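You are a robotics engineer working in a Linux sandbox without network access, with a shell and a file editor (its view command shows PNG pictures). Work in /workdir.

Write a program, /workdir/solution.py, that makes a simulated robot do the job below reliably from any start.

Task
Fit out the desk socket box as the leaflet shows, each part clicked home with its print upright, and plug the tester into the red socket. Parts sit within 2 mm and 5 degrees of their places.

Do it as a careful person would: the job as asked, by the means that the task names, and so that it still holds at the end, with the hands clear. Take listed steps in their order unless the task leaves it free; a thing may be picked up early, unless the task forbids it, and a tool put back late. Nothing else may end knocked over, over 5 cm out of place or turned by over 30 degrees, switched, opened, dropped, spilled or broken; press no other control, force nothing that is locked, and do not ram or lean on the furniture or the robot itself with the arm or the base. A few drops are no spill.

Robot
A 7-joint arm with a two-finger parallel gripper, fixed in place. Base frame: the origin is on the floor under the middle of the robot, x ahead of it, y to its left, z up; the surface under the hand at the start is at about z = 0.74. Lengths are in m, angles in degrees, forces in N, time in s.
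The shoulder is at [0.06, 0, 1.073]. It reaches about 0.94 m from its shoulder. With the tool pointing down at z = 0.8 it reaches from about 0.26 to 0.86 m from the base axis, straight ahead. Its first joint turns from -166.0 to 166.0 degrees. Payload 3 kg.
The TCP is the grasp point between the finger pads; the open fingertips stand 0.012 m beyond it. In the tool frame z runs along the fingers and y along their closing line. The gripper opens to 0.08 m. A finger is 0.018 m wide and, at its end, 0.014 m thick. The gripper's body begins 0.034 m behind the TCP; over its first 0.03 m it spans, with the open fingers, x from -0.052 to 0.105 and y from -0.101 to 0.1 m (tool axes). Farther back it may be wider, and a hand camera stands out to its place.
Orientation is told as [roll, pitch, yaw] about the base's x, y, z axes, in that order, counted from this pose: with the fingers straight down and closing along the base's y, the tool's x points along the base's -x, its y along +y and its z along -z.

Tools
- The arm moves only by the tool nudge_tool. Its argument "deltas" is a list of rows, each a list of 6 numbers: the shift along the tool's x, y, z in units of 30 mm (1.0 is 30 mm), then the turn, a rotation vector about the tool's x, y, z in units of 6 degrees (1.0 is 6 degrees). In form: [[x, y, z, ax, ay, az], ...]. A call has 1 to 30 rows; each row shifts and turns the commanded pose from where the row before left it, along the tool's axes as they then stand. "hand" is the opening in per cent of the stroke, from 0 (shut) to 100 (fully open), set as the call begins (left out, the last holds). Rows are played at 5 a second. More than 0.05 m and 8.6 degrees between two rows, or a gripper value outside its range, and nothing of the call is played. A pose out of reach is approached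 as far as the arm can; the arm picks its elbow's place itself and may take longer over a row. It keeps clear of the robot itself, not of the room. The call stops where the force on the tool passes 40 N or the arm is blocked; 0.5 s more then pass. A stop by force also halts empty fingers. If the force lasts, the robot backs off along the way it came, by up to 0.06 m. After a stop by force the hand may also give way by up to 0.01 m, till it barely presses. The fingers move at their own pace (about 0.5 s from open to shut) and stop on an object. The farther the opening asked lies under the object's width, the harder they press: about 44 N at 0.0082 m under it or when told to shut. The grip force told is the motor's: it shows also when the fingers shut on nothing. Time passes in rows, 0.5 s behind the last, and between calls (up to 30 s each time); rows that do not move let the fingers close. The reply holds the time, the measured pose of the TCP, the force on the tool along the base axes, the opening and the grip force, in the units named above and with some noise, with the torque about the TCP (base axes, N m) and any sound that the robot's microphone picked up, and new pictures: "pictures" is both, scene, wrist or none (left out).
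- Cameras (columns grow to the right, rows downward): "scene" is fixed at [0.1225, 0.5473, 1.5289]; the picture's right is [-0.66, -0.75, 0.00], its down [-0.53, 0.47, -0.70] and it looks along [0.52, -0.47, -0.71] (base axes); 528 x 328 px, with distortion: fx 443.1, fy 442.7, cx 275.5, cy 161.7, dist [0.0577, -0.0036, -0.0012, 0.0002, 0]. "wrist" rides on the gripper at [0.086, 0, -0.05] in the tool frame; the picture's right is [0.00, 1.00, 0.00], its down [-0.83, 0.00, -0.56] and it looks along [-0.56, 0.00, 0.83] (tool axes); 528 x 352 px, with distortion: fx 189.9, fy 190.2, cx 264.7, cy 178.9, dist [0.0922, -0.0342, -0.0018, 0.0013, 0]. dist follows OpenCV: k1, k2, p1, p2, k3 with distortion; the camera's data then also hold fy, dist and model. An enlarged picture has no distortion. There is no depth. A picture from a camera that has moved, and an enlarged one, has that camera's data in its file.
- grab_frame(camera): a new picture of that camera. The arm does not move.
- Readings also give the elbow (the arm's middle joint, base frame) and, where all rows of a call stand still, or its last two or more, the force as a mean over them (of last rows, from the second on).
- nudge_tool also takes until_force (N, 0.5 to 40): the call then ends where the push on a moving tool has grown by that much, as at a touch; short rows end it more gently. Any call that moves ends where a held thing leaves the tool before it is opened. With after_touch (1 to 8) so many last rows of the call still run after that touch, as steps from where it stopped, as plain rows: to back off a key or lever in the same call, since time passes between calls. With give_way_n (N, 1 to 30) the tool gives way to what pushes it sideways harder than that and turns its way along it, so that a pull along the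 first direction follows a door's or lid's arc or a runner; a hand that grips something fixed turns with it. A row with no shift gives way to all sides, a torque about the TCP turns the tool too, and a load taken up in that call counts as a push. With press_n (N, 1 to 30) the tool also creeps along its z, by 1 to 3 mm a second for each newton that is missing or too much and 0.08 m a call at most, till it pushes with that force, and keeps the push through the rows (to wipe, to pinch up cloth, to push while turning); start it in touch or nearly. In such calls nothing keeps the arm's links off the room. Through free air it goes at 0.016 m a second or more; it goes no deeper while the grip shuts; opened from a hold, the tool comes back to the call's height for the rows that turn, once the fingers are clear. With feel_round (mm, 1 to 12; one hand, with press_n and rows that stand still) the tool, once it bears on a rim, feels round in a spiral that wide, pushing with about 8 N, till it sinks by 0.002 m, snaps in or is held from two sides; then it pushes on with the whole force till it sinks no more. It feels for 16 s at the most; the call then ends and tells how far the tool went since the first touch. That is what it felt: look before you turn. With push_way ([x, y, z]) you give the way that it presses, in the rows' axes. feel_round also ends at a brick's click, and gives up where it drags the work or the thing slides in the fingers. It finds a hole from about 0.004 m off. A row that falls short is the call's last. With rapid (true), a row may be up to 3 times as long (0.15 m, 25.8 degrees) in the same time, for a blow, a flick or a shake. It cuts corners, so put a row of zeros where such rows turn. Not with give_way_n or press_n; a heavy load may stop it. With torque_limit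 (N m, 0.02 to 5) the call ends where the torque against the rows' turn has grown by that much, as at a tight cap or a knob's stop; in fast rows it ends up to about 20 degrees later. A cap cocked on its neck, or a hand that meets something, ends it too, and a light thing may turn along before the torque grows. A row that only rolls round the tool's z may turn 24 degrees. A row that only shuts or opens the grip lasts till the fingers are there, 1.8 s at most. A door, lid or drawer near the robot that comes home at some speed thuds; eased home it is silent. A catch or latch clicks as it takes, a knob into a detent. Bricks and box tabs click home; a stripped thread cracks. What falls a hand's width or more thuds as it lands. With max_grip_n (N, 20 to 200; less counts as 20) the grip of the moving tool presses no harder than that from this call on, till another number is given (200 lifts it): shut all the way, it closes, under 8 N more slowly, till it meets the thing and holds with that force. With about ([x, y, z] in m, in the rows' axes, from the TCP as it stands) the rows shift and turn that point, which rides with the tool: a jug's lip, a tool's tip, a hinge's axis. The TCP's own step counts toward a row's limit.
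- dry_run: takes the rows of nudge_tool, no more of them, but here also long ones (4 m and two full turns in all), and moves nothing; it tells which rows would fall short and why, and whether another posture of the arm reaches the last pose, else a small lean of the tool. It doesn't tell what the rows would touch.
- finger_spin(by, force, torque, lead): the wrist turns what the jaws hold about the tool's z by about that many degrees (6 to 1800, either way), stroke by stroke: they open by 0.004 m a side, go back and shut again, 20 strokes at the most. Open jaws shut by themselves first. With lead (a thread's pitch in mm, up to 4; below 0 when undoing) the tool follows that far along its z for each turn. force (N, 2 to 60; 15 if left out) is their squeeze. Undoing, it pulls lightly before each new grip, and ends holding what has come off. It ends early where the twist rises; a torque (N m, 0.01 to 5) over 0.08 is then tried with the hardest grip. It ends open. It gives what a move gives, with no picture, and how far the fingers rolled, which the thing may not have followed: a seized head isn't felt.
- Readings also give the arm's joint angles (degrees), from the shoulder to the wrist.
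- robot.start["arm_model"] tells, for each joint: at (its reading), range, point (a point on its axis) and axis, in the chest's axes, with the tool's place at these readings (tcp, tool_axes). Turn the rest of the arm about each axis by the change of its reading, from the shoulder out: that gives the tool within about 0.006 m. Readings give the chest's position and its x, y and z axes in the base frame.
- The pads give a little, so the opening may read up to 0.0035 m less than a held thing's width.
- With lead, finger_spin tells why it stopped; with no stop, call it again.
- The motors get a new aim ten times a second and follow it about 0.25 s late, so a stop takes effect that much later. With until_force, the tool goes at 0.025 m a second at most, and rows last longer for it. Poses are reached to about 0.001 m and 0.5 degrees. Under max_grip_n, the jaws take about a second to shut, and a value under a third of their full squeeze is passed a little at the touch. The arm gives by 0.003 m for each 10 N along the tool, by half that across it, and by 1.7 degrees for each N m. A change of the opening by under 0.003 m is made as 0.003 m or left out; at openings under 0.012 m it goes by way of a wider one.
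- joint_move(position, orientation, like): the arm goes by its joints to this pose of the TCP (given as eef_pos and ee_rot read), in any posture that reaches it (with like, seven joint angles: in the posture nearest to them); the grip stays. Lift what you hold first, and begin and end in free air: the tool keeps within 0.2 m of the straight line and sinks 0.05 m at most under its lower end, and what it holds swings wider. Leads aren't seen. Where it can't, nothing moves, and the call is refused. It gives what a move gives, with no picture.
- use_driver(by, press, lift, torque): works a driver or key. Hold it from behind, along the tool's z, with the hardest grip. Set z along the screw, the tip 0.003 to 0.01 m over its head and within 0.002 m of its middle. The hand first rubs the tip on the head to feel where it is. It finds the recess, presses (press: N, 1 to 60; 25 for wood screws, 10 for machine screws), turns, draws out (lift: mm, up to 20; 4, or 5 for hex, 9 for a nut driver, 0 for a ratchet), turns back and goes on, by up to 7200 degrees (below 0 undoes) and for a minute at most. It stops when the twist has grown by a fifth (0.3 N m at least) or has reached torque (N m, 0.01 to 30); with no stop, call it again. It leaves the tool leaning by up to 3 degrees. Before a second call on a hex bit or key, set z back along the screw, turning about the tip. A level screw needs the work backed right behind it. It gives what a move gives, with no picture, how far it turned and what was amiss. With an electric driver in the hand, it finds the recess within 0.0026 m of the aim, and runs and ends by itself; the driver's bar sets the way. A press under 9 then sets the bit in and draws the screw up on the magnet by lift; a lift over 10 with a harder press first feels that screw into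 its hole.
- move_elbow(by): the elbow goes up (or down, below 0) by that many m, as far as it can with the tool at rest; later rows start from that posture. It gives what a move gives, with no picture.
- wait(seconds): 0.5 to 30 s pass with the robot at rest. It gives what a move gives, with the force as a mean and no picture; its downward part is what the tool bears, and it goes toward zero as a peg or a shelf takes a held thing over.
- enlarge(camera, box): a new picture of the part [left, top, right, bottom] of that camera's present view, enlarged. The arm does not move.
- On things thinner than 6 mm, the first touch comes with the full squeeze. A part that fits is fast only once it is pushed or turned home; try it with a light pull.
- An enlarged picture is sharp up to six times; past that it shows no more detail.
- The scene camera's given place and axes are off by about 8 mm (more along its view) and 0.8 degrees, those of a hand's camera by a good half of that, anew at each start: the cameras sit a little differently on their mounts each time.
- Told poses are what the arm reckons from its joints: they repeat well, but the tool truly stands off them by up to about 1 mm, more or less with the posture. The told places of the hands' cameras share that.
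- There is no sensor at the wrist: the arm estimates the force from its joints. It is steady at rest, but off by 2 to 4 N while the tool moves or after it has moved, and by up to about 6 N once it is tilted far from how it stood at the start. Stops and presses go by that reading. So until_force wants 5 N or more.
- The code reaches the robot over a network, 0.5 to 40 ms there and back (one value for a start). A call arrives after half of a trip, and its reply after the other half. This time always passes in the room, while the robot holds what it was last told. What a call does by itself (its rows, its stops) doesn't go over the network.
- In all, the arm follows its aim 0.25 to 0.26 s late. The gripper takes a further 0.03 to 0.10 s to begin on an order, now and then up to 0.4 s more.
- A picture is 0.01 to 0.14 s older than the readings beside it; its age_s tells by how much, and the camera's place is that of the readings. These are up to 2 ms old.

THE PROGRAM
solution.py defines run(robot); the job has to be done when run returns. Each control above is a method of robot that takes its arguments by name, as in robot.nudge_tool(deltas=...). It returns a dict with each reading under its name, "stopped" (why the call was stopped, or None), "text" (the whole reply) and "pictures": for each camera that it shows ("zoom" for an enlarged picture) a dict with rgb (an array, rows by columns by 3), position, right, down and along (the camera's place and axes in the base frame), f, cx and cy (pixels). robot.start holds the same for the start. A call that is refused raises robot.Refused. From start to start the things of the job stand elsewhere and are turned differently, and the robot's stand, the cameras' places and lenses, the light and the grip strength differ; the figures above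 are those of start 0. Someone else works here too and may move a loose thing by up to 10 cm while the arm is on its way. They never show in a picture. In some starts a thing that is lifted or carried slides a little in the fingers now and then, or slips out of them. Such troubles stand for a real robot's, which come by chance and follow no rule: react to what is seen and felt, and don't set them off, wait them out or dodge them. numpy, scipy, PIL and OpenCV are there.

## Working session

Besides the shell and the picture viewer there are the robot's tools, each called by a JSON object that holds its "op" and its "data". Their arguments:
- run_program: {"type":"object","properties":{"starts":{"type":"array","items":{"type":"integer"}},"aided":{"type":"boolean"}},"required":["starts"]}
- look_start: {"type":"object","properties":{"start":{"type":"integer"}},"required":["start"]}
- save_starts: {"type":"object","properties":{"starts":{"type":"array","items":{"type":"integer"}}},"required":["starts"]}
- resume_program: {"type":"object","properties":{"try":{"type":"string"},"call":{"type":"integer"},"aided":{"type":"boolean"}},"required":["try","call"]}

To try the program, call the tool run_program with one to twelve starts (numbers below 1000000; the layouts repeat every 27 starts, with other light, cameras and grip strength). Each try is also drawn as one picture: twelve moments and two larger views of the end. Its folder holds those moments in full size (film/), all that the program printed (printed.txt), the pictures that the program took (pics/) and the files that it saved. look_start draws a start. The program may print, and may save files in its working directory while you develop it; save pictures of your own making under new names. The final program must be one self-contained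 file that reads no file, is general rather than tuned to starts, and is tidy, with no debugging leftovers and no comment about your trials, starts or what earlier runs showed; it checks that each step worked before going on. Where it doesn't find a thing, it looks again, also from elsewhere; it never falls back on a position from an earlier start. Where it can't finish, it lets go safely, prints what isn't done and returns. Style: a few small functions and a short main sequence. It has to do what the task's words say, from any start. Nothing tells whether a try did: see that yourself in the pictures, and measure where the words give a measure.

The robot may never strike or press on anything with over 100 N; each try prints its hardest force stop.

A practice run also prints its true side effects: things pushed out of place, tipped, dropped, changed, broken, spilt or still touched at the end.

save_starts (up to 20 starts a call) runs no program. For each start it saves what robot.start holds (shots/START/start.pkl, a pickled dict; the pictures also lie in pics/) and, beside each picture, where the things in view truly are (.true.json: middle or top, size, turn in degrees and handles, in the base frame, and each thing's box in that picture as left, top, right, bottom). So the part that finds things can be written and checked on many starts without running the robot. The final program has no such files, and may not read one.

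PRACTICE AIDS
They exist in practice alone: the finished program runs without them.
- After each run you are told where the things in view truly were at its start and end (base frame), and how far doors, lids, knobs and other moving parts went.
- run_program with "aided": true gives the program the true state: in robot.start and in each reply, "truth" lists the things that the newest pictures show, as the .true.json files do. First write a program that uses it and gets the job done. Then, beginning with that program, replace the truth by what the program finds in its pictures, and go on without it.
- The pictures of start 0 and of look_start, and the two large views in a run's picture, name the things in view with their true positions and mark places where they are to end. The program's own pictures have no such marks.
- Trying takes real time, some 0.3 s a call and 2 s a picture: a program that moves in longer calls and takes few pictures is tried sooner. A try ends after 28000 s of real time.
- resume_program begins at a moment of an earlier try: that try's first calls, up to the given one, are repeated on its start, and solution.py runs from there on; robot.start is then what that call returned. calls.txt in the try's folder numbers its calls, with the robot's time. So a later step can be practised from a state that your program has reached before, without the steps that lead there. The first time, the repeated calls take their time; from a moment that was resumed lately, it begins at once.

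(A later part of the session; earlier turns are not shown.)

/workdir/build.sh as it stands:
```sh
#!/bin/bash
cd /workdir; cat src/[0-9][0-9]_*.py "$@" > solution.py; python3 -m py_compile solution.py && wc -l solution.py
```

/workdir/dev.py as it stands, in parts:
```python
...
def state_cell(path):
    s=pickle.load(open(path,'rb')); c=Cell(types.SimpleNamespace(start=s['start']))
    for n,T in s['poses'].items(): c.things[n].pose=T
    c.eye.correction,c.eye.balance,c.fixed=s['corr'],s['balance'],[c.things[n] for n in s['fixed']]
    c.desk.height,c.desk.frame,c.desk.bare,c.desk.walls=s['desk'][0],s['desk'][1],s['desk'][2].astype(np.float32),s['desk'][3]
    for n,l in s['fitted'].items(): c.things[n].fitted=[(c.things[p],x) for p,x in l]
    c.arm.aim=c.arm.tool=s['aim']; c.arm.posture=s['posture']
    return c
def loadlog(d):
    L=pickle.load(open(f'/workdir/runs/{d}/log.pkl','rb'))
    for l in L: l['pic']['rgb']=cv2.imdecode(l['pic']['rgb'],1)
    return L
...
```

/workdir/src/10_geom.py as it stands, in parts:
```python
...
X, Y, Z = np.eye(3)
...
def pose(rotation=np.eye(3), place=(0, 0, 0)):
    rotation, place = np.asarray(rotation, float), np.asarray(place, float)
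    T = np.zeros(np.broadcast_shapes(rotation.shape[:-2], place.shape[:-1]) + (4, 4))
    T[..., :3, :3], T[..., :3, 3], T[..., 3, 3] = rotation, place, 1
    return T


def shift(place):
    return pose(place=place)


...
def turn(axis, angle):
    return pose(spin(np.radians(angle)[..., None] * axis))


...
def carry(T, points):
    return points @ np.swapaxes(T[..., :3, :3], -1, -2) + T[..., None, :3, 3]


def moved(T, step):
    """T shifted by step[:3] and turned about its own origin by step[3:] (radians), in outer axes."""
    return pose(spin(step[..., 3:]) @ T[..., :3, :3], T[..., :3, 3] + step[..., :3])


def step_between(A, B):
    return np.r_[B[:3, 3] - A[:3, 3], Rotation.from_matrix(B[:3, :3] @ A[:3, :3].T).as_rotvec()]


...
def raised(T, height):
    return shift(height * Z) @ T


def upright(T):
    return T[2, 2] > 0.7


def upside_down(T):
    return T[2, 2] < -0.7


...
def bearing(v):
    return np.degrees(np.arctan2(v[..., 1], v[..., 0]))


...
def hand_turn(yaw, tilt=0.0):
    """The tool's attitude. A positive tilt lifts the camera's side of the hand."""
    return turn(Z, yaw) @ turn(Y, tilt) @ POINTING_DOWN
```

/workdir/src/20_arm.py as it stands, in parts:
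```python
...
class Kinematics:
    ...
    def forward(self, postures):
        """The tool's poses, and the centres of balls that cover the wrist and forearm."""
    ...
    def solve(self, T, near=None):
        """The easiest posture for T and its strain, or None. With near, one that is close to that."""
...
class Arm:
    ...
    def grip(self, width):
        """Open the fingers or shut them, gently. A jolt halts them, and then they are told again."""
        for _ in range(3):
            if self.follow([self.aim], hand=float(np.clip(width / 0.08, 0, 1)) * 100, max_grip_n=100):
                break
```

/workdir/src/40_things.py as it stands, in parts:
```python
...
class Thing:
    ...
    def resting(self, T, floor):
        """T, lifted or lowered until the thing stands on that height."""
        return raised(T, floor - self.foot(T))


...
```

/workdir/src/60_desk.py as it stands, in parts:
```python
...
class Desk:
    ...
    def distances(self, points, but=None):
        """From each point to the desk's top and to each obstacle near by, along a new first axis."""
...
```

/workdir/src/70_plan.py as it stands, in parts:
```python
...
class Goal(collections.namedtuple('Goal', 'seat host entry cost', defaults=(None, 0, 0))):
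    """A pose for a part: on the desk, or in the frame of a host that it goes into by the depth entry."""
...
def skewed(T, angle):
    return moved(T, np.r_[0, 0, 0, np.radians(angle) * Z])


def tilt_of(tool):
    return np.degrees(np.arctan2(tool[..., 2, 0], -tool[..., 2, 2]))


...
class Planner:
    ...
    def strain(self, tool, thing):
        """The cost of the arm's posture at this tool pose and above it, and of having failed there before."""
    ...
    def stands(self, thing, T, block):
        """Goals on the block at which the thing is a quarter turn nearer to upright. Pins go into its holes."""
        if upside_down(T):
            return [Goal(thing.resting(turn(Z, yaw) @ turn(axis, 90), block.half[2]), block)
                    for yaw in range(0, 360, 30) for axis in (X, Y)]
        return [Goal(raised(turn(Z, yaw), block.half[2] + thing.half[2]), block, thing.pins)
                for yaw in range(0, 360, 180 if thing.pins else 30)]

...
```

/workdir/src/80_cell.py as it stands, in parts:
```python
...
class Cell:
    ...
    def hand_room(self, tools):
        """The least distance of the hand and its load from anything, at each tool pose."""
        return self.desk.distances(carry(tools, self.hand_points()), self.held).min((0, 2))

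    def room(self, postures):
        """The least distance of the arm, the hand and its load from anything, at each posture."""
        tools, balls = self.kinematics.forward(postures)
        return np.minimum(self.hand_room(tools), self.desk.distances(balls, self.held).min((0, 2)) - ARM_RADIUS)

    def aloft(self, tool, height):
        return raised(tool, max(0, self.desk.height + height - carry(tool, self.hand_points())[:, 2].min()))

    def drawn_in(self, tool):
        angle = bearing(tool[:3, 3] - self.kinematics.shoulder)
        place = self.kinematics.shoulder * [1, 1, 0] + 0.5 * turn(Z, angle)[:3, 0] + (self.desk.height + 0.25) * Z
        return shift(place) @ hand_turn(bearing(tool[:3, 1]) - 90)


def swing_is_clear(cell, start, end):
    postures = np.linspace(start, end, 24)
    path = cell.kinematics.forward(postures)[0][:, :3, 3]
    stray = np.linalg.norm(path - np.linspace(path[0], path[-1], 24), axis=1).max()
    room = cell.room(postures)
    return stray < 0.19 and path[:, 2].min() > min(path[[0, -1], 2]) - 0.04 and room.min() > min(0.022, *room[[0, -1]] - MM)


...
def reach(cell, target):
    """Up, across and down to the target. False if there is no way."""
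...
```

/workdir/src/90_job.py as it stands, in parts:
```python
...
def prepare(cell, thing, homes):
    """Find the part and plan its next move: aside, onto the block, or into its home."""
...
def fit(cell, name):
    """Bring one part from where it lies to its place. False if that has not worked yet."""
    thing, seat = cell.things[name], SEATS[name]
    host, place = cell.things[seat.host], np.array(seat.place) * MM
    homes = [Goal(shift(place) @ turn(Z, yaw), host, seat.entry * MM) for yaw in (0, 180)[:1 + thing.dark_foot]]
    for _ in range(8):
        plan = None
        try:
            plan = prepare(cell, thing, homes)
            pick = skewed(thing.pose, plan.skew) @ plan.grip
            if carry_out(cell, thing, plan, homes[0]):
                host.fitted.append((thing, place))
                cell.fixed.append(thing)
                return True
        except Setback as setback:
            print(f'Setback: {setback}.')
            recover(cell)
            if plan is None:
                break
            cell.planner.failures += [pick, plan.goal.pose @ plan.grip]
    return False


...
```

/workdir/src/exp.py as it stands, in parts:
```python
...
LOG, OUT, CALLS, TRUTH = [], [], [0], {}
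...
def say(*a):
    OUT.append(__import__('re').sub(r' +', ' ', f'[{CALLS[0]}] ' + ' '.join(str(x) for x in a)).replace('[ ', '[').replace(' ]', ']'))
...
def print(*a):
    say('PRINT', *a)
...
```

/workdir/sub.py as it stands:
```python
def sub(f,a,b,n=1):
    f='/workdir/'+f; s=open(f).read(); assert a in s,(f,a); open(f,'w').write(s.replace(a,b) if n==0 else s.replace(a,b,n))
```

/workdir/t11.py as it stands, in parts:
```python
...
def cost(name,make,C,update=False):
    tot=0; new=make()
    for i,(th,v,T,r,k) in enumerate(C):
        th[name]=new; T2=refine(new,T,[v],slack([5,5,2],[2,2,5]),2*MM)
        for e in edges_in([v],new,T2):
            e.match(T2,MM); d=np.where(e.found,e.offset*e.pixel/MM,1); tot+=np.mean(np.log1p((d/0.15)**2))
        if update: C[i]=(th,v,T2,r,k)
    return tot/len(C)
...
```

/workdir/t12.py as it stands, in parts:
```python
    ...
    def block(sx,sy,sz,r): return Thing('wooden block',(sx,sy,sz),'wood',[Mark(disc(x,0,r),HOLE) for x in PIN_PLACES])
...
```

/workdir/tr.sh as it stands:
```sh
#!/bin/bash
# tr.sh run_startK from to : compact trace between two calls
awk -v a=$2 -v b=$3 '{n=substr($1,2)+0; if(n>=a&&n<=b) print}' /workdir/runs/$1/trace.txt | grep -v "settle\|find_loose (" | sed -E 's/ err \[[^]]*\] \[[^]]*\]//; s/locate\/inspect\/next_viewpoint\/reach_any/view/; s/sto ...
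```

```bash
cd /workdir; tail -22 runs/024_start34/trace.txt | cut -c1-150 | grep -v "\^\^"; ./tr.sh 024_start34 400 900 150 | grep -E "PRINT|plan |hunt |inspect [a-z]+:|check_hold [a-z]+:|snap|limit" | head -60
```

```text
Traceback (most recent call last):
 File "solution.py", line 1794, in run
 _run(_Robot(robot, START[0]))
 File "solution.py", line 1685, in run
 do_step(cell, names)
 File "solution.py", line 1675, in do_step
 names = [name for name in names if not fit(cell, name)]
 File "solution.py", line 1770, in fit
 return _fit(cell, name)
 File "solution.py", line 1668, in fit
 cell.planner.failures += [pick, plan.goal.pose @ plan.grip]
 File "solution.py", line 1043, in pose
 return self.host.pose @ self.seat if self.host else self.seat
 ~~~~~~~~~~~~~~~^~~~~~~~~~~
ValueError: matmul: Input operand 0 does not have enough dimensions (has 0, gufunc core with signature (n?,k),(k,m?)->(n?,m?) requires 1)

[830] real 472 cpu 62
[428] inspect bezel: d[1.1 0. -1.1] tilt 0.1/0 yaw -85.7/-86.0 z 0.746 q0.93
[428] plan bezel cost 3.6 grip [-15. 0. 13.5] span 58 skew 0 tilts 20 20 goal [0.667 0.095 0.786]
[442] PRINT DROP bezel
[444] PRINT Setback: dropped.
[454] hunt bezel: d[1.4 -0.4 -1.2] tilt 0.0/180 yaw -83.7/-84.0 z 0.746
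[457] inspect bezel: d[1.7 0.1 -0.8] tilt 0.1/180 yaw -83.6/-84.0 z 0.746 q0.90
[457] plan bezel cost 2.9 grip [0. 0. 12.] span 60 skew 0 tilts -0 0 goal [0.504 0.373 0.745]
[472] check_hold bezel: d[1.2 -0. -0.8] tilt 0.3/180 yaw 29.8/29.0 z 0.758 grip [-0.9 2.1 11.7] q0.82
[484] inspect bezel: d[0.7 -0.2 -1.3] tilt 0.0/180 yaw 30.3/30.0 z 0.746 q0.93
[484] plan bezel cost 1.5 grip [0. 0. 10.5] span 58 skew 0 tilts 0 0 goal [0.666 0.096 0.786]
[503] check_hold bezel: d[0.9 0.2 -0.9] tilt 0.5/179 yaw -89.7/-90.0 z 0.812 grip [1.4 -1.1 11.4] q0.80
[515] PRINT Setback: the bezel did not click.
[521] inspect bezel: d[0.3 0.3 -0.6] tilt 0.1/180 yaw -89.6/-90.0 z 0.786 q0.83
[521] plan bezel cost 1.8 grip [0. 0. 12.] span 58 skew 0 tilts -0 0 goal [0.666 0.095 0.786]
[539] check_hold bezel: d[1.1 0.4 -0.4] tilt 0.4/179 yaw -89.6/-90.0 z 0.813 grip [0.2 -0.9 12.] q0.68
[551] PRINT Setback: the bezel did not click.
[557] inspect bezel: d[0.1 0.6 -0.4] tilt 179.9/180 yaw 90.4/-90.0 z 0.786 q0.88
[557] plan bezel cost 2.9 grip [0. 0. -10.5] span 58 skew 0 tilts 0 0 goal [0.504 0.373 0.745]
[571] check_hold bezel: d[0.4 0.1 -0.] tilt 179.6/180 yaw 30.0/-150.0 z 0.758 grip [-1.2 -0.2 -10.1] q0.66
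[583] inspect bezel: d[0.9 -0.5 -0.9] tilt 180.0/180 yaw -149.9/-150.0 z 0.746 q0.87
[583] plan bezel cost 3.9 grip [0. 10. -12.] span 60 skew 0 tilts -30 60 goal [0.504 0.373 0.768]
[598] check_hold bezel: d[0.2 -0.4 -4.1] tilt 90.1/90 yaw 30.0/30.0 z 0.781 grip [0. 12.4 -12.4] q0.87
[612] inspect bezel: d[1. 0.6 -1.3] tilt 90.0/90 yaw 30.3/30.0 z 0.769 q0.87
[612] plan bezel cost 3.3 grip [0. 15. 12.] span 60 skew 0 tilts 60 -30 goal [0.504 0.373 0.745]
[627] check_hold bezel: d[1. -2.3 -0.1] tilt 0.9/1 yaw -150.0/-150.0 z 0.757 grip [0.1 12.8 12.] q0.81
[637] inspect bezel: d[1.5 -0.2 -0.7] tilt 0.0/0 yaw -149.9/-150.0 z 0.746 q0.82
[637] plan bezel cost 2.2 grip [0. 0. 10.5] span 58 skew 0 tilts -0 0 goal [0.666 0.095 0.786]
[656] check_hold bezel: d[0.5 0.4 -0.4] tilt 0.4/0 yaw -89.7/-90.0 z 0.812 grip [-0.8 -1.1 11.3] q0.80
[659] push_home/sink/follow t870 [664.6 96.2 797.] F [-6.1 -2.1 1.7] w57.3/34 snap the force on the tool changed by as much 
[673] inspect tester: d[0.9 -0.5 -0.7] tilt 89.7/90 yaw -173.1/-173.0 z 0.757 q0.78
[673] plan tester cost 1.7 grip [0. 14. 9.] span 38 skew 0 tilts -30 60 goal [0.578 -0.216 0.782]
[696] set_down/line_up/line_up/travel/straight/follow t937 [593. -218.6 838.5] F [1.6 -0.2 2.1] w38.1/34 the force on the tool passed its limit at 
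[696] PRINT Setback: the arm was stopped: the force on the tool passed its limit at 40 N (the readings are from after the stop); the commanded pose is
[712] inspect tester: d[0.6 0.5 -0.6] tilt 89.7/90 yaw -173.7/-174.0 z 0.757 q0.78
[712] plan tester cost 3.1 grip [0. 14. 9.] span 38 skew 0 tilts -30 60 goal [0.576 -0.214 0.782]
[716] PRINT Setback: there is no clear way for the arm.
[722] inspect tester: d[0.6 0.8 -0.5] tilt 89.8/90 yaw -173.7/-174.0 z 0.757 q0.79
[722] plan tester cost 5.9 grip [0. 14. 9.] span 38 skew 0 tilts -30 60 goal [0.576 -0.214 0.783]
[726] PRINT Setback: there is no clear way for the arm.
[732] inspect tester: d[0.5 0.5 -0.5] tilt 89.9/90 yaw -173.7/-174.0 z 0.757 q0.80
[732] plan tester cost 0.7 grip [0. 12.5 0.] span 38 skew 0 tilts -0 0 goal [0.504 0.373 0.756]
[747] check_hold tester: d[1.4 -0.5 0.5] tilt 90.7/90 yaw -149.6/-150.0 z 0.769 grip [0.9 11.7 1.3] q0.73
[761] inspect tester: d[0.8 0.3 -0.9] tilt 90.1/90 yaw -149.6/-150.0 z 0.757 q0.76
[761] plan tester cost 3.6 grip [0. 14. 4.5] span 38 skew 0 tilts -30 60 goal [0.576 -0.214 0.783]
[781] check_hold tester: d[-0.3 0.2 -1.5] tilt 8.0/10 yaw 90.3/90.0 z 0.81 grip [-0.3 14. 3.1] q0.64
[788] PRINT Setback: the tester finds no footing.
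[791] PRINT Setback: there is no clear way for the arm.
[792] PRINT Setback: there is no clear way for the arm.
[793] PRINT Setback: there is no clear way for the arm.
[805] hunt tester:None
[811] hunt tester:None
[824] inspect tester: d[0.7 0.2 -1.] tilt 104.4/107 yaw 89.0/89.0 z 0.764 q0.76
[824] plan tester cost 5.3 grip [0. 20. 4.5] span 38 skew 0 tilts -44 60 goal [0.575 -0.214 0.782]
[827] PRINT Setback: the wooden block is not where it was.
```

```bash
cd /workdir; ./tr.sh 024_start34 712 716 260 | sed -E "s/array//g; s/'//g"; echo; ./tr.sh 024_start34 781 797 200 | sed -E "s/array//g; s/'//g"
```

```text
[712] pic 48 inspect
[712] inspect tester: d[0.6 0.5 -0.6] tilt 89.7/90 yaw -173.7/-174.0 z 0.757 q0.78
[712] plan tester cost 3.1 grip [0. 14. 9.] span 38 skew 0 tilts -30 60 goal [0.576 -0.214 0.782]
[713] travel/swing t971 [590.4 -214.1 848.1] F [2.8 0.4 1.] w48.0/0 
[714] travel/straight/follow t972 [590.3 -214.2 822.8] F [1.6 1.1 1.2] w48.0/0 
[715] pic 49 check_place
[715] measure block:[576.4 -214.2 751.9] q0.70 moved [0.1 0.1 0.5]
[716] take/grip/follow t973 [590.4 -214.2 822.9] F [1.5 1.2 1.3] w56.1/0 
[716] PRINT Setback: there is no clear way for the arm.

[781] pic 62 check_hold
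[781] check_hold tester: d[-0.3 0.2 -1.5] tilt 8.0/10 yaw 90.3/90.0 z 0.81 grip [-0.3 14. 3.1] q0.64
[782] pic 63 check_place
[787] set_down/line_up/line_up/sink/follow t1103 [562.4 -214.5 798.3] F [-4.5 -1. 0.9] w38.1/34 
[788] set_down/sink/follow t1104 [562.3 -214.5 798.3] F [-4.9 -1.7 -0.6] w38.1/34 the force on the tool changed by as much a
[788] PRINT Setback: the tester finds no footing.
[789] recover/grip/follow t1104 [562.3 -214.5 798.3] F [-5. -1.7 -0.9] w38.1/34 
[790] recover/travel/straight/follow t1106 [561.6 -214.3 863.9] F [-4.3 -1.1 -1.8] w38.1/34 
[790] REFUSED joint_move [-19. 17. -5. 135. 136. 29. 26.] [0.562 -0.214 0.864] {position: ([0.52 , -0.196, 0.989]), orientation: ([0. , 0. , 179.858]), like: ([-7.293, -2.103, -15
[791] recover/travel/straight/follow t1107 [561.7 -214.4 898.5] F [-5. -1. -3.2] w38.1/34 
[791] REFUSED joint_move [-19. 12. -4. 136. 131. 26. 32.] [0.562 -0.214 0.898] {position: ([0.52 , -0.196, 0.989]), orientation: ([0. , 0. , 179.858]), like: ([-7.293, -2.103, -15
[791] PRINT Setback: there is no clear way for the arm.
[792] recover/grip/follow t1107 [562.1 -214.1 898.6] F [-5.1 -0.9 -3.] w38.1/34 
[792] REFUSED joint_move [-19. 12. -4. 136. 131. 26. 32.] [0.562 -0.214 0.899] {position: ([0.52 , -0.196, 0.989]), orientation: ([0. , 0. , 179.858]), like: ([-7.293, -2.103, -15
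[792] REFUSED joint_move [-19. 12. -4. 136. 131. 26. 32.] [0.562 -0.214 0.899] {position: ([0.52 , -0.196, 0.989]), orientation: ([0. , 0. , 179.858]), like: ([-7.293, -2.103, -15
[792] PRINT Setback: there is no clear way for the arm.
[793] recover/grip/follow t1108 [562.1 -214.1 898.6] F [-5.1 -0.8 -3.] w38.1/34 
[793] REFUSED joint_move [-19. 12. -4. 136. 131. 26. 32.] [0.562 -0.214 0.899] {position: ([0.52 , -0.196, 0.989]), orientation: ([0. , 0. , 179.858]), like: ([-7.293, -2.103, -15
[793] REFUSED joint_move [-19. 12. -4. 136. 131. 26. 32.] [0.562 -0.214 0.899] {position: ([0.52 , -0.196, 0.989]), orientation: ([0. , 0. , 179.858]), like: ([-7.293, -2.103, -15
[793] PRINT Setback: there is no clear way for the arm.
[794] recover/sink/follow t1115 [561.6 -214.4 853.8] F [-4.3 -1.5 -1.9] w38.1/34 
[795] recover/sink/follow t1122 [560.6 -214.2 809.] F [-4.3 -1.5 -1.7] w38.1/34 
[796] recover/sink/follow t1124 [560.8 -214.6 798.4] F [-5.2 -0.8 -1.2] w38.1/34 the force on the tool changed by as much 
[797] recover/let_go/follow t1125 [560.2 -213.9 798.3] F [-4.9 -0.5 -1.1] w38.1/34 
```

```bash
cd /workdir; cat > t21.py <<'EOF'
from dev import *
run='024_start34'
L=loadlog(run)
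c=state_cell(f'/workdir/runs/021_start34/state_tester.pkl')
l=L[49]
for n,T in l['poses'].items(): c.things[n].pose=T
th=c.things['tester']
c.arm.aim=c.arm.tool=l['tool']; c.arm.posture=c.kinematics.solve(l['tool'])[0]; print('posture',c.arm.posture.round(),c.kinematics.solve(l['tool'])[1])
picks=c.planner.picks(th,th.pose,[th.handle])
p=[p for p in picks if abs(tilt_of(th.pose@p.grip[0])+30)<2 and abs(p.span-0.038)<1e-3]
for pk in p:
  tool=th.pose@pk.grip[pk.cost.argmin()]; target=raised(tool,0.05); c.arm.width=0.056; solve=c.kinematics.solve
  print('pick',pk.cost.min(),solve(target)[0].round())
  for detour,height in itertools.product((0,1,2),(0.085,0.17)):
    here=c.arm.aim; start,end=c.aloft(here,height),c.aloft(target,height)
    between=[[],[c.drawn_in(moved(start,step_between(start,end)/2))],[c.drawn_in(start),c.drawn_in(end)]][detour]
    P=[solve(start,c.arm.posture)[0],*(solve(T)[0] for T in between),solve(end,solve(target)[0])[0]]
    print(detour,height,[None if q is None else q.round().astype(int).tolist() for q in P])
    if all(q is not None for q in P):
        for a,b in zip(P,P[1:]):
            postures=np.linspace(a,b,24); path=c.kinematics.forward(postures)[0][:,:3,3]
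            print('    stray %.3f'%np.linalg.norm(path-np.linspace(path[0],path[-1],24),axis=1).max(),'sink %.3f'%(min(path[[0,-1],2])-path[:,2].min()),'room',c.room(postures).min().round(3),c.room(postures)[[0,-1]])
print(c.kinematics.low,c.kinematics.high)
EOF
python3 t21.py | head -40
```

```text
posture [-15.  66.  -2.  55. -14. 117. -16.] 0.002976883062664665
pick 0.6513041355548831 [   5.   16.    2.  141.   57.   36. -140.]
0 0.085 [[-15, 63, -1, 57, -15, 118, -16], [4, 13, 4, 142, 54, 37, -136]]
    stray 0.096 sink 0.010 room 0.003 [0.069 0.051]
0 0.17 [[-13, 56, -4, 58, -15, 124, -20], [89, -1, -83, 144, 43, 45, -124]]
    stray 0.101 sink 0.000 room 0.136 [0.154 0.136]
1 0.085 [[-15, 63, -1, 57, -15, 118, -16], [-25, -2, 19, 134, 1, 48, -56], [4, 13, 4, 142, 54, 37, -136]]
    stray 0.040 sink 0.000 room 0.069 [0.069 0.197]
    stray 0.020 sink 0.000 room 0.051 [0.197 0.051]
1 0.17 [[-13, 56, -4, 58, -15, 124, -20], [-25, -2, 19, 134, 1, 48, -56], [89, -1, -83, 144, 43, 45, -124]]
    stray 0.032 sink 0.000 room 0.152 [0.154 0.197]
    stray 0.009 sink 0.000 room 0.136 [0.197 0.136]
2 0.085 [[-15, 63, -1, 57, -15, 118, -16], [-29, -2, 7, 134, 0, 48, -22], [29, -2, -15, 134, -1, 48, -82], [4, 13, 4, 142, 54, 37, -136]]
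    stray 0.033 sink 0.000 room 0.069 [0.069 0.214]
    stray 0.023 sink 0.000 room 0.181 [0.214 0.191]
    stray 0.009 sink 0.000 room 0.051 [0.191 0.051]
2 0.17 [[-13, 56, -4, 58, -15, 124, -20], [-29, -2, 7, 134, 0, 48, -22], [29, -2, -15, 134, -1, 48, -82], [89, -1, -83, 144, 43, 45, -124]]
    stray 0.027 sink 0.000 room 0.154 [0.154 0.214]
    stray 0.023 sink 0.000 room 0.181 [0.214 0.191]
    stray 0.007 sink 0.000 room 0.136 [0.191 0.136]
pick 1.4003193666683535 [ 91.  42. -63. 141.  19.  32.  98.]
0 0.085 [[-15, 63, -1, 57, -15, 118, -16], [94, 41, -67, 141, 18, 34, 98]]
    stray 0.100 sink 0.061 room -0.017 [0.069 0.052]
0 0.17 [[-13, 56, -4, 58, -15, 124, -20], [110, 39, -86, 142, 14, 45, 94]]
    stray 0.094 sink 0.056 room 0.01 [0.154 0.136]
1 0.085 [[-15, 63, -1, 57, -15, 118, -16], [-25, -2, 19, 134, 1, 48, 34], [94, 41, -67, 141, 18, 34, 98]]
    stray 0.040 sink 0.000 room 0.069 [0.069 0.186]
    stray 0.119 sink 0.053 room 0.0 [0.186 0.052]
1 0.17 [[-13, 56, -4, 58, -15, 124, -20], [-25, -2, 19, 134, 1, 48, 34], [110, 39, -86, 142, 14, 45, 94]]
    stray 0.032 sink 0.000 room 0.154 [0.154 0.186]
    stray 0.140 sink 0.104 room 0.019 [0.186 0.136]
2 0.085 [[-15, 63, -1, 57, -15, 118, -16], [-29, -2, 7, 134, 0, 48, -22], [32, -2, -19, 134, -1, 48, 98], [94, 41, -67, 141, 18, 34, 98]]
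    stray 0.033 sink 0.000 room 0.069 [0.069 0.214]
    stray 0.023 sink 0.000 room 0.182 [0.214 0.191]
    stray 0.082 sink 0.021 room 0.025 [0.191 0.052]
2 0.17 [[-13, 56, -4, 58, -15, 124, -20], [-29, -2, 7, 134, 0, 48, -22], [32, -2, -19, 134, -1, 48, 98], [110, 39, -86, 142, 14, 45, 94]]
    stray 0.027 sink 0.000 room 0.154 [0.154 0.214]
    stray 0.023 sink 0.000 room 0.182 [0.214 0.191]
    stray 0.103 sink 0.068 room 0.06 [0.191 0.136]
[-164.  -99. -164.    6. -164.  -33. -209.] [164.  99. 164. 174. 164. 179. 119.]
```

```bash
cd /workdir; cat > src/x6.py <<'EOF'
def _drawn_in(cell, posture):
    angle = bearing(cell.kinematics.forward(posture[None])[0][0, :3, 3] - cell.kinematics.shoulder)
    place = cell.kinematics.shoulder * [1, 1, 0] + 0.5 * turn(Z, angle)[:3, 0] + (cell.desk.height + 0.25) * Z
    q = cell.kinematics.solve(shift(place) @ hand_turn(angle))[0]
    return None if q is None else np.r_[q[:6], posture[6]]
def _route(cell, target, detour, height):
    here, solve = cell.arm.aim, cell.kinematics.solve
    start, end = cell.aloft(here, height), cell.aloft(target, height)
    first, last = solve(start, cell.arm.posture)[0], solve(end, solve(target)[0])[0]
    if first is None:
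        start, first = here, cell.arm.posture
    if last is None: return None
    between = [_drawn_in(cell, first + s * (last - first)) for s in ((), (0.5,), (0, 1))[detour]]
    postures = [first, *between, last]
    if all(q is not None for q in postures) and all(swing_is_clear(cell, *pair) for pair in zip(postures, postures[1:])):
        return list(zip([start, *(cell.kinematics.forward(q[None])[0][0] for q in between), end], postures))
def do_step(cell, names):
    global route
    rng, targets = np.random.default_rng(1), []
    while len(targets) < 90:
        place = cell.kinematics.shoulder * [1, 1, 0] + rng.uniform(0.36, 0.85) * turn(Z, bearing(cell.desk.frame[:3, 3]) + rng.uniform(-35, 35))[:3, 0] + (cell.desk.height + 0.08) * Z
        T = shift(place) @ hand_turn(rng.uniform(0, 360), rng.choice([-45, -30, -30, 0, 30, 60, 60]))
        if cell.hand_room(T[None])[0] > 0.015 and cell.planner.strain(raised(T, -0.04), None) < 3 and cell.planner.strain(T, None) < 3: targets.append(T)
    for name, route in (('old', route), ('new', _route)):
        n0, c0, bad = len(OUT), CALLS[0], []
        for k, T in enumerate(targets):
            q = cell.arm.posture
            try:
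                if not reach(cell, T): bad.append(k); say('NOWAY', name, k, q.round(), cell.kinematics.solve(T)[0].round())
            except Setback as e: say('PRINT', k, e)
        say('PRINT', name, 'fails', bad, 'refused', sum('REFUSED' in l for l in OUT[n0:]), 'calls', CALLS[0] - c0)
    raise SystemExit
EOF
python3 - <<'EOF'
from sub import sub
sub('src/90_job.py', '''        plan = None
        try:
            plan = prepare(cell, thing, homes)
            pick = skewed(thing.pose, plan.skew) @ plan.grip
''', '''        tools = []
        try:
            plan = prepare(cell, thing, homes)
            tools = [skewed(thing.pose, plan.skew) @ plan.grip, plan.goal.pose @ plan.grip]
''')
sub('src/90_job.py', '''            if plan is None:
                break
            cell.planner.failures += [pick, plan.goal.pose @ plan.grip]
''', '''            if not tools:
                break
            cell.planner.failures += tools
''')
sub('src/70_plan.py', '''        if upside_down(T):
            return [Goal(thing.resting(''', '''        if self.desk.distances(carry(block.pose, (block.half[2] + 0.02) * Z[None]), thing).min() < 0.015:
            return []
        if upside_down(T):
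            return [Goal(thing.resting(''')
sub('src/70_plan.py', '''        """Goals on the block at which the thing is a quarter turn nearer to upright. Pins go into its holes."""''',
 '''        """Goals on the block, if it is free, with the thing a quarter turn nearer to upright. Pins go into its holes."""''')
EOF
./build.sh src/exp.py src/x6.py
```

```text
1835 solution.py
```

{"op": "run_program", "data": {"starts": [34,33]}}

```text
start 34: the program ran to its end; ended at 1117 s after 572 calls; force stops 0; side effects: none; picture: runs/025_start34/film.png
truly, at the start (base frame, m): white socket module middle [0.427, 0.415, 0.761], turned 55.0 degrees; red socket module middle [0.664, 0.32, 0.761], turned 29.0 degrees; switch module middle [0.562, 0.267, 0.751], turned -179.0 degrees; charger module middle [0.728, 0.418, 0.751], turned -165.0 degrees; data module middle [0.678, -0.36, 0.761], turned -32.0 degrees; yellow network jack middle [0.643, -0.116, 0.747], turned -176.0 degrees; blue network jack middle [0.818, 0.01, 0.747], turned -115.0 degrees; socket box bezel middle [0.752, 0.22, 0.746], turned -86.0 degrees; socket tester middle [0.528, 0.093, 0.757], turned 154.0 degrees
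truly, at the end (base frame, m): white socket module middle [0.449, 0.491, 0.761], turned 53.0 degrees; red socket module middle [0.664, 0.32, 0.761], turned 29.0 degrees; switch module middle [0.562, 0.267, 0.751], turned -179.0 degrees; charger module middle [0.728, 0.418, 0.751], turned -165.0 degrees; data module middle [0.678, -0.36, 0.761], turned -32.0 degrees; yellow network jack middle [0.643, -0.116, 0.747], turned -176.0 degrees; blue network jack middle [0.818, 0.01, 0.747], turned -115.0 degrees; socket box bezel middle [0.752, 0.22, 0.746], turned -86.0 degrees; socket tester middle [0.528, 0.093, 0.757], turned 154.0 degrees; leaflet middle [0.999, 0.193, 0.873], turned -90.0 degrees

start 33: the program ran to its end; ended at 1170 s after 575 calls; force stops 0; side effects: none; picture: runs/025_start33/film.png
truly, at the start (base frame, m): white socket module middle [0.12, 0.834, 0.761], turned 40.0 degrees; red socket module middle [0.048, 0.738, 0.761], turned 177.0 degrees; switch module middle [0.241, 0.734, 0.751], turned 95.0 degrees; charger module middle [0.289, 0.567, 0.751], turned -178.0 degrees; data module middle [0.562, 0.46, 0.761], turned -95.0 degrees; yellow network jack middle [0.242, 0.814, 0.747], turned -24.0 degrees; blue network jack middle [0.504, 0.574, 0.747], turned 22.0 degrees; socket box bezel middle [-0.094, 0.598, 0.746], turned -164.0 degrees; socket tester middle [0.307, 0.487, 0.757], turned 133.0 degrees
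truly, at the end (base frame, m): white socket module middle [0.12, 0.834, 0.761], turned 40.0 degrees; red socket module middle [0.048, 0.738, 0.761], turned 177.0 degrees; switch module middle [0.241, 0.734, 0.751], turned 95.0 degrees; charger module middle [0.289, 0.567, 0.751], turned -178.0 degrees; data module middle [0.562, 0.46, 0.761], turned -95.0 degrees; yellow network jack middle [0.242, 0.814, 0.747], turned -24.0 degrees; blue network jack middle [0.504, 0.574, 0.747], turned 22.0 degrees; socket box bezel middle [-0.094, 0.598, 0.746], turned -164.0 degrees; socket tester middle [0.307, 0.487, 0.757], turned 133.0 degrees
```

```bash
cd /workdir; grep -h "PRINT\|NOWAY" runs/025_start*/trace.txt | head -80; cat src/x6.py; wc -l src/*.py
```

```text
[295] PRINT old fails [] refused 0 calls 278
[575] PRINT new fails [] refused 0 calls 280
[96] NOWAY old 24 [44. 60. -61. 111. 30. 56. 101.] [9. 38. 21. 104. -27. 71. -190.]
[220] NOWAY old 65 [-9. 39. -0. 100. 0. 40. -153.] [-116. 63. 58. 157. -66. 11. -50.]
[293] PRINT old fails [24, 65] refused 0 calls 276
[499] NOWAY new 65 [-9. 40. -0. 100. 0. 41. -153.] [-116. 63. 58. 157. -66. 11. -50.]
[572] PRINT new fails [65] refused 0 calls 279
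def _drawn_in(cell, posture):
    angle = bearing(cell.kinematics.forward(posture[None])[0][0, :3, 3] - cell.kinematics.shoulder)
    place = cell.kinematics.shoulder * [1, 1, 0] + 0.5 * turn(Z, angle)[:3, 0] + (cell.desk.height + 0.25) * Z
    q = cell.kinematics.solve(shift(place) @ hand_turn(angle))[0]
    return None if q is None else np.r_[q[:6], posture[6]]
def _route(cell, target, detour, height):
    here, solve = cell.arm.aim, cell.kinematics.solve
    start, end = cell.aloft(here, height), cell.aloft(target, height)
    first, last = solve(start, cell.arm.posture)[0], solve(end, solve(target)[0])[0]
    if first is None:
        start, first = here, cell.arm.posture
    if last is None: return None
    between = [_drawn_in(cell, first + s * (last - first)) for s in ((), (0.5,), (0, 1))[detour]]
    postures = [first, *between, last]
    if all(q is not None for q in postures) and all(swing_is_clear(cell, *pair) for pair in zip(postures, postures[1:])):
        return list(zip([start, *(cell.kinematics.forward(q[None])[0][0] for q in between), end], postures))
def do_step(cell, names):
    global route
    rng, targets = np.random.default_rng(1), []
    while len(targets) < 90:
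        place = cell.kinematics.shoulder * [1, 1, 0] + rng.uniform(0.36, 0.85) * turn(Z, bearing(cell.desk.frame[:3, 3]) + rng.uniform(-35, 35))[:3, 0] + (cell.desk.height + 0.08) * Z
        T = shift(place) @ hand_turn(rng.uniform(0, 360), rng.choice([-45, -30, -30, 0, 30, 60, 60]))
        if cell.hand_room(T[None])[0] > 0.015 and cell.planner.strain(raised(T, -0.04), None) < 3 and cell.planner.strain(T, None) < 3: targets.append(T)
    for name, route in (('old', route), ('new', _route)):
        n0, c0, bad = len(OUT), CALLS[0], []
        for k, T in enumerate(targets):
            q = cell.arm.posture
            try:
                if not reach(cell, T): bad.append(k); say('NOWAY', name, k, q.round(), cell.kinematics.solve(T)[0].round())
            except Setback as e: say('PRINT', k, e)
        say('PRINT', name, 'fails', bad, 'refused', sum('REFUSED' in l for l in OUT[n0:]), 'calls', CALLS[0] - c0)
    raise SystemExit
  120 src/10_geom.py
  158 src/20_arm.py
  140 src/30_eye.py
  185 src/40_things.py
  289 src/50_fit.py
   52 src/55_tumble.py
   86 src/60_desk.py
  159 src/70_plan.py
   95 src/80_cell.py
  170 src/85_find.py
  236 src/90_job.py
   47 src/base0.py
  113 src/exp.py
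   43 src/kin0.py
   18 src/x1.py
   13 src/x2.py
   10 src/x3.py
   10 src/x5.py
   32 src/x6.py
 1976 total
```

```bash
cd /workdir; cat src/10_geom.py src/20_arm.py
```

```text
"""Fit out the desk socket box: five modules, two jacks, the bezel, then the tester.

Every thing is found by fitting its model to wrist-camera pictures. Parts that lie on their side
are stood up on the wooden block and taken again from above. A pose is a 4 x 4 matrix in the base
frame, lengths are in m and angles in degrees unless a name says otherwise.
"""
import collections
import contextlib
import functools
import itertools

import cv2
import numpy as np
from scipy.spatial import ConvexHull
from scipy.spatial.transform import Rotation

MM = 0.001
X, Y, Z = np.eye(3)
DESK_GUESS = 0.74


class Setback(Exception):
    """A step did not work, and has to be looked at anew."""


def require(condition, complaint):
    if not condition:
        raise Setback(complaint)


@contextlib.contextmanager
def setbacks_told():
    """Print a setback, and go on after the block that it ended."""
    try:
        yield
    except Setback as setback:
        print(f'Setback: {setback}.')


# ---------------------------------------------------------------- poses

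def pose(rotation=np.eye(3), place=(0, 0, 0)):
    rotation, place = np.asarray(rotation, float), np.asarray(place, float)
    T = np.zeros(np.broadcast_shapes(rotation.shape[:-2], place.shape[:-1]) + (4, 4))
    T[..., :3, :3], T[..., :3, 3], T[..., 3, 3] = rotation, place, 1
    return T


def shift(place):
    return pose(place=place)


def spin(vector):
    """Rotation matrices of rotation vectors in radians."""
    vector = np.asarray(vector, float)
    return Rotation.from_rotvec(vector.reshape(-1, 3)).as_matrix().reshape(vector.shape + (3,))


def turn(axis, angle):
    return pose(spin(np.radians(angle)[..., None] * axis))


def inverse(T):
    R = np.swapaxes(T[..., :3, :3], -1, -2)
    return pose(R, -(R @ T[..., :3, 3:])[..., 0])


def carry(T, points):
    return points @ np.swapaxes(T[..., :3, :3], -1, -2) + T[..., None, :3, 3]


def moved(T, step):
    """T shifted by step[:3] and turned about its own origin by step[3:] (radians), in outer axes."""
    return pose(spin(step[..., 3:]) @ T[..., :3, :3], T[..., :3, 3] + step[..., :3])


def step_between(A, B):
    return np.r_[B[:3, 3] - A[:3, 3], Rotation.from_matrix(B[:3, :3] @ A[:3, :3].T).as_rotvec()]


def gap(A, B):
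    """Distance and angle between two poses."""
    step = step_between(A, B)
    return np.linalg.norm(step[:3]), np.degrees(np.linalg.norm(step[3:]))


def raised(T, height):
    return shift(height * Z) @ T


def upright(T):
    return T[2, 2] > 0.7


def upside_down(T):
    return T[2, 2] < -0.7


def unit(v):
    return v / (np.linalg.norm(v, axis=-1, keepdims=True) + 1e-12)


def bearing(v):
    return np.degrees(np.arctan2(v[..., 1], v[..., 0]))


def grid(*axes):
    return np.stack(np.meshgrid(*axes, indexing='ij'), -1).reshape(-1, len(axes)).astype(float)


SIGNS = grid([-1, 1], [-1, 1], [-1, 1])
QUARTER_TURNS = pose(Rotation.create_group('O').as_matrix().round())
POINTING_DOWN = pose(np.diag([-1.0, 1.0, -1.0]))


def hand_turn(yaw, tilt=0.0):
    """The tool's attitude. A positive tilt lifts the camera's side of the hand."""
    return turn(Z, yaw) @ turn(Y, tilt) @ POINTING_DOWN


# ---------------------------------------------------------------- the arm

def told_pose(reply):
    rotation = Rotation.from_euler('xyz', reply['ee_rot'], degrees=True).as_matrix()
    return pose(rotation, reply['eef_pos']) @ POINTING_DOWN


def angle_about(axis, start, end):
    return np.arctan2(np.cross(start, end) @ axis, (start * end).sum(-1) - (start @ axis) * (end @ axis))


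def two_turns(outer, inner, start, end, branch):
    """Angles about two square axes that take start to end; NaN where there are none."""
    a, b = end @ outer, start @ inner
    rest = (start * start).sum(-1) - a * a - b * b
    c = branch * np.sqrt(np.where(rest > 0, rest, np.nan))
    middle = a[:, None] * outer + b[:, None] * inner + c[:, None] * np.cross(outer, inner)
    return angle_about(outer, middle, end), angle_about(inner, start, middle)


class Kinematics:
    """The arm's joints, from the model that comes with the start."""

    def __init__(self, start):
        model, chest = start['arm_model'], pose(np.array(start['chest axes']).T, start['chest position'])
        self.zero = np.array(model['at'])
        self.low, self.high = np.array(model['range']).T
        self.points = carry(chest, np.array(model['point']))
        self.axes = unit(np.array(model['axis']) @ chest[:3, :3].T)
        self.home = told_pose(start)
        self.shoulder, self.wrist = self.points[1], self.points[5]

    def joint(self, i, radians):
        K = np.cross(np.eye(3), self.axes[i])
        R = np.eye(3) + np.sin(radians)[:, None, None] * K + (1 - np.cos(radians))[:, None, None] * (K @ K)
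        return pose(R, self.points[i] - R @ self.points[i])

    def forward(self, postures):
        """The tool's poses, and the centres of balls that cover the wrist and forearm."""
        T = np.eye(4)
        for i, angles in enumerate(np.radians(postures - self.zero).T):
            T = T @ self.joint(i, angles)
            if i == 4:
                balls = [(0, 0), (0, 0.08), (0.09, 0.07), (0.18, 0.04), (0.27, 0)]
                forearm = carry(T, np.array([self.wrist - a * self.axes[4] + b * self.axes[5] for a, b in balls]))
        T = T @ self.home
        return T, np.concatenate([forearm, carry(T, np.outer([-0.135, -0.18, -0.24], Z))], 1)

    def postures(self, T):
        """Joint angles that reach T, one row for each of many angles of the last joint."""
        last, wrist_branch, shoulder_branch = grid(np.arange(self.low[6] + 3.5, self.high[6], 3), [-1, 1], [-1, 1]).T
        q7 = np.radians(last - self.zero[6])
        chain = T @ inverse(self.home) @ self.joint(6, -q7)
        shoulder = carry(inverse(chain), self.shoulder[None])[:, 0] - self.wrist
        axis = self.axes[3]
        upper, fore = self.shoulder - self.points[3], self.wrist - self.points[3]
        cosine = (upper @ upper + fore @ fore - (shoulder ** 2).sum(1)) / (2 * np.sqrt(upper @ upper * (fore @ fore)))
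        stretched = np.radians(self.zero[3]) - (angle_about(axis, -upper, fore) % (2 * np.pi))
        q4 = np.pi - np.arccos(np.where(abs(cosine) < 1, cosine, np.nan)) + stretched - np.radians(self.zero[3])
        bent = carry(self.joint(3, -q4), self.shoulder[None])[:, 0] - self.wrist
        q5, q6 = two_turns(self.axes[4], self.axes[5], shoulder, bent, wrist_branch)
        R = (chain @ self.joint(5, -q6) @ self.joint(4, -q5) @ self.joint(3, -q4))[:, :3, :3]
        q1, q2 = two_turns(self.axes[0], self.axes[1], np.tile(self.axes[2], (len(R), 1)), R @ self.axes[2],
                           shoulder_branch)
        R = (self.joint(1, -q2) @ self.joint(0, -q1))[:, :3, :3] @ R
        q3 = angle_about(self.axes[2], self.axes[3], R @ self.axes[3])
        middle = (self.low + self.high) / 2
        q = (np.degrees(np.c_[q1, q2, q3, q4, q5, q6, q7]) + self.zero - middle + 180) % 360 - 180 + middle
        clear_of_stand = (q[:, 0] < 113) & (q[:, 1] > -42)
        return q[((q > self.low + 3) & (q < self.high - 3)).all(1) & clear_of_stand]

    def solve(self, T, near=None):
        """The easiest posture for T and its strain, or None. With near, one that is close to that."""
        q = self.postures(T)
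        if not len(q):
            return None, np.inf
        slack = np.minimum(q - self.low, self.high - q)
        strain = ((np.maximum(25 - slack, 0) / 15) ** 2).sum(1) + (q[:, 2] / 45) ** 2 + (q[:, 4] / 110) ** 4
        strain += (np.maximum(42 - q[:, 3], 0) / 10) ** 2 + (np.maximum(12 - q[:, 5], 0) / 15) ** 2
        best = np.argmin(strain if near is None else strain + (((q - near) / 15) ** 2).sum(1))
        return q[best], strain[best]


class Arm:
    """The robot's motions. aim is the commanded pose, tool the measured one."""

    def __init__(self, robot):
        self.robot = robot
        self.kinematics = Kinematics(robot.start)
        self.clicked = False
        self.read(robot.start)
        self.aim = self.tool

    def read(self, reply):
        self.tool, self.posture = told_pose(reply), np.array(reply['joint angles'])
        self.force, self.width = np.array(reply['force']), reply['grip_width']
        self.stopped = reply['stopped']
        self.clicked |= any(sound in str(reply.get('heard')) for sound in ('snap', 'click'))
        if self.stopped:
            self.aim = self.tool

    def follow(self, path, **options):
        """Move through a list of poses, one a row. False if something stopped it."""
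        for first in range(0, len(path), 30):
            rows = []
            for T in path[first:first + 30]:
                step, R = step_between(self.aim, T), self.aim[:3, :3]
                rows.append(np.r_[step[:3] @ R / 0.03, np.degrees(step[3:] @ R) / 6].tolist())
                self.aim = T
            self.read(self.robot.nudge_tool(deltas=rows, **options))
            if self.stopped:
                return False
        return True

    def glide(self, target, pace=0.03, **options):
        """A straight move at pace m a row. False if something stopped it."""
        distance, angle = gap(self.aim, target)
        shares = np.linspace(0, 1, int(max(distance / pace, angle / 7)) + 2)[1:]
        return self.follow(moved(self.aim, np.outer(shares, step_between(self.aim, target))), **options)

    def settle(self, target):
        """A short, exact move: what the joints fall short by is added to the aim."""
        self.glide(target, 0.01)
        for _ in range(3):
            distance, angle = gap(self.tool, target)
            if distance > 0.35 * MM or angle > 0.25:
                self.glide(moved(self.aim, 0.7 * step_between(self.tool, target)))

    def sink(self, depth, force, pace=1.5 * MM, up=Z):
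        """Straight down, until the push has grown by force. False if it has."""
        return self.glide(shift(-depth * up) @ self.aim, pace, until_force=force)

    def wiggle(self, centre, radius):
        """Circle twice round a pose, twisting a little to and fro."""
        angles = np.linspace(0, 4 * np.pi, 24)[:, None]
        twists = np.radians(0.6) * np.sin(2.25 * angles) * Z
        self.follow(moved(centre, np.c_[radius * (np.cos(angles) * X + np.sin(angles) * Y), twists]))

    def swing(self, target, posture):
        """A move by the joints. False if it is refused or stopped."""
        angles = Rotation.from_matrix((target @ POINTING_DOWN)[:3, :3]).as_euler('xyz', degrees=True)
        self.stopped = None
        try:
            reply = self.robot.joint_move(position=target[:3, 3].tolist(), orientation=angles.tolist(),
                                          like=posture.tolist())
        except self.robot.Refused:
            return False
        self.aim = target
        self.read(reply)
        return not self.stopped

    def grip(self, width):
        """Open the fingers or shut them, gently. A jolt halts them, and then they are told again."""
        for _ in range(3):
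            if self.follow([self.aim], hand=float(np.clip(width / 0.08, 0, 1)) * 100, max_grip_n=100):
                break
```

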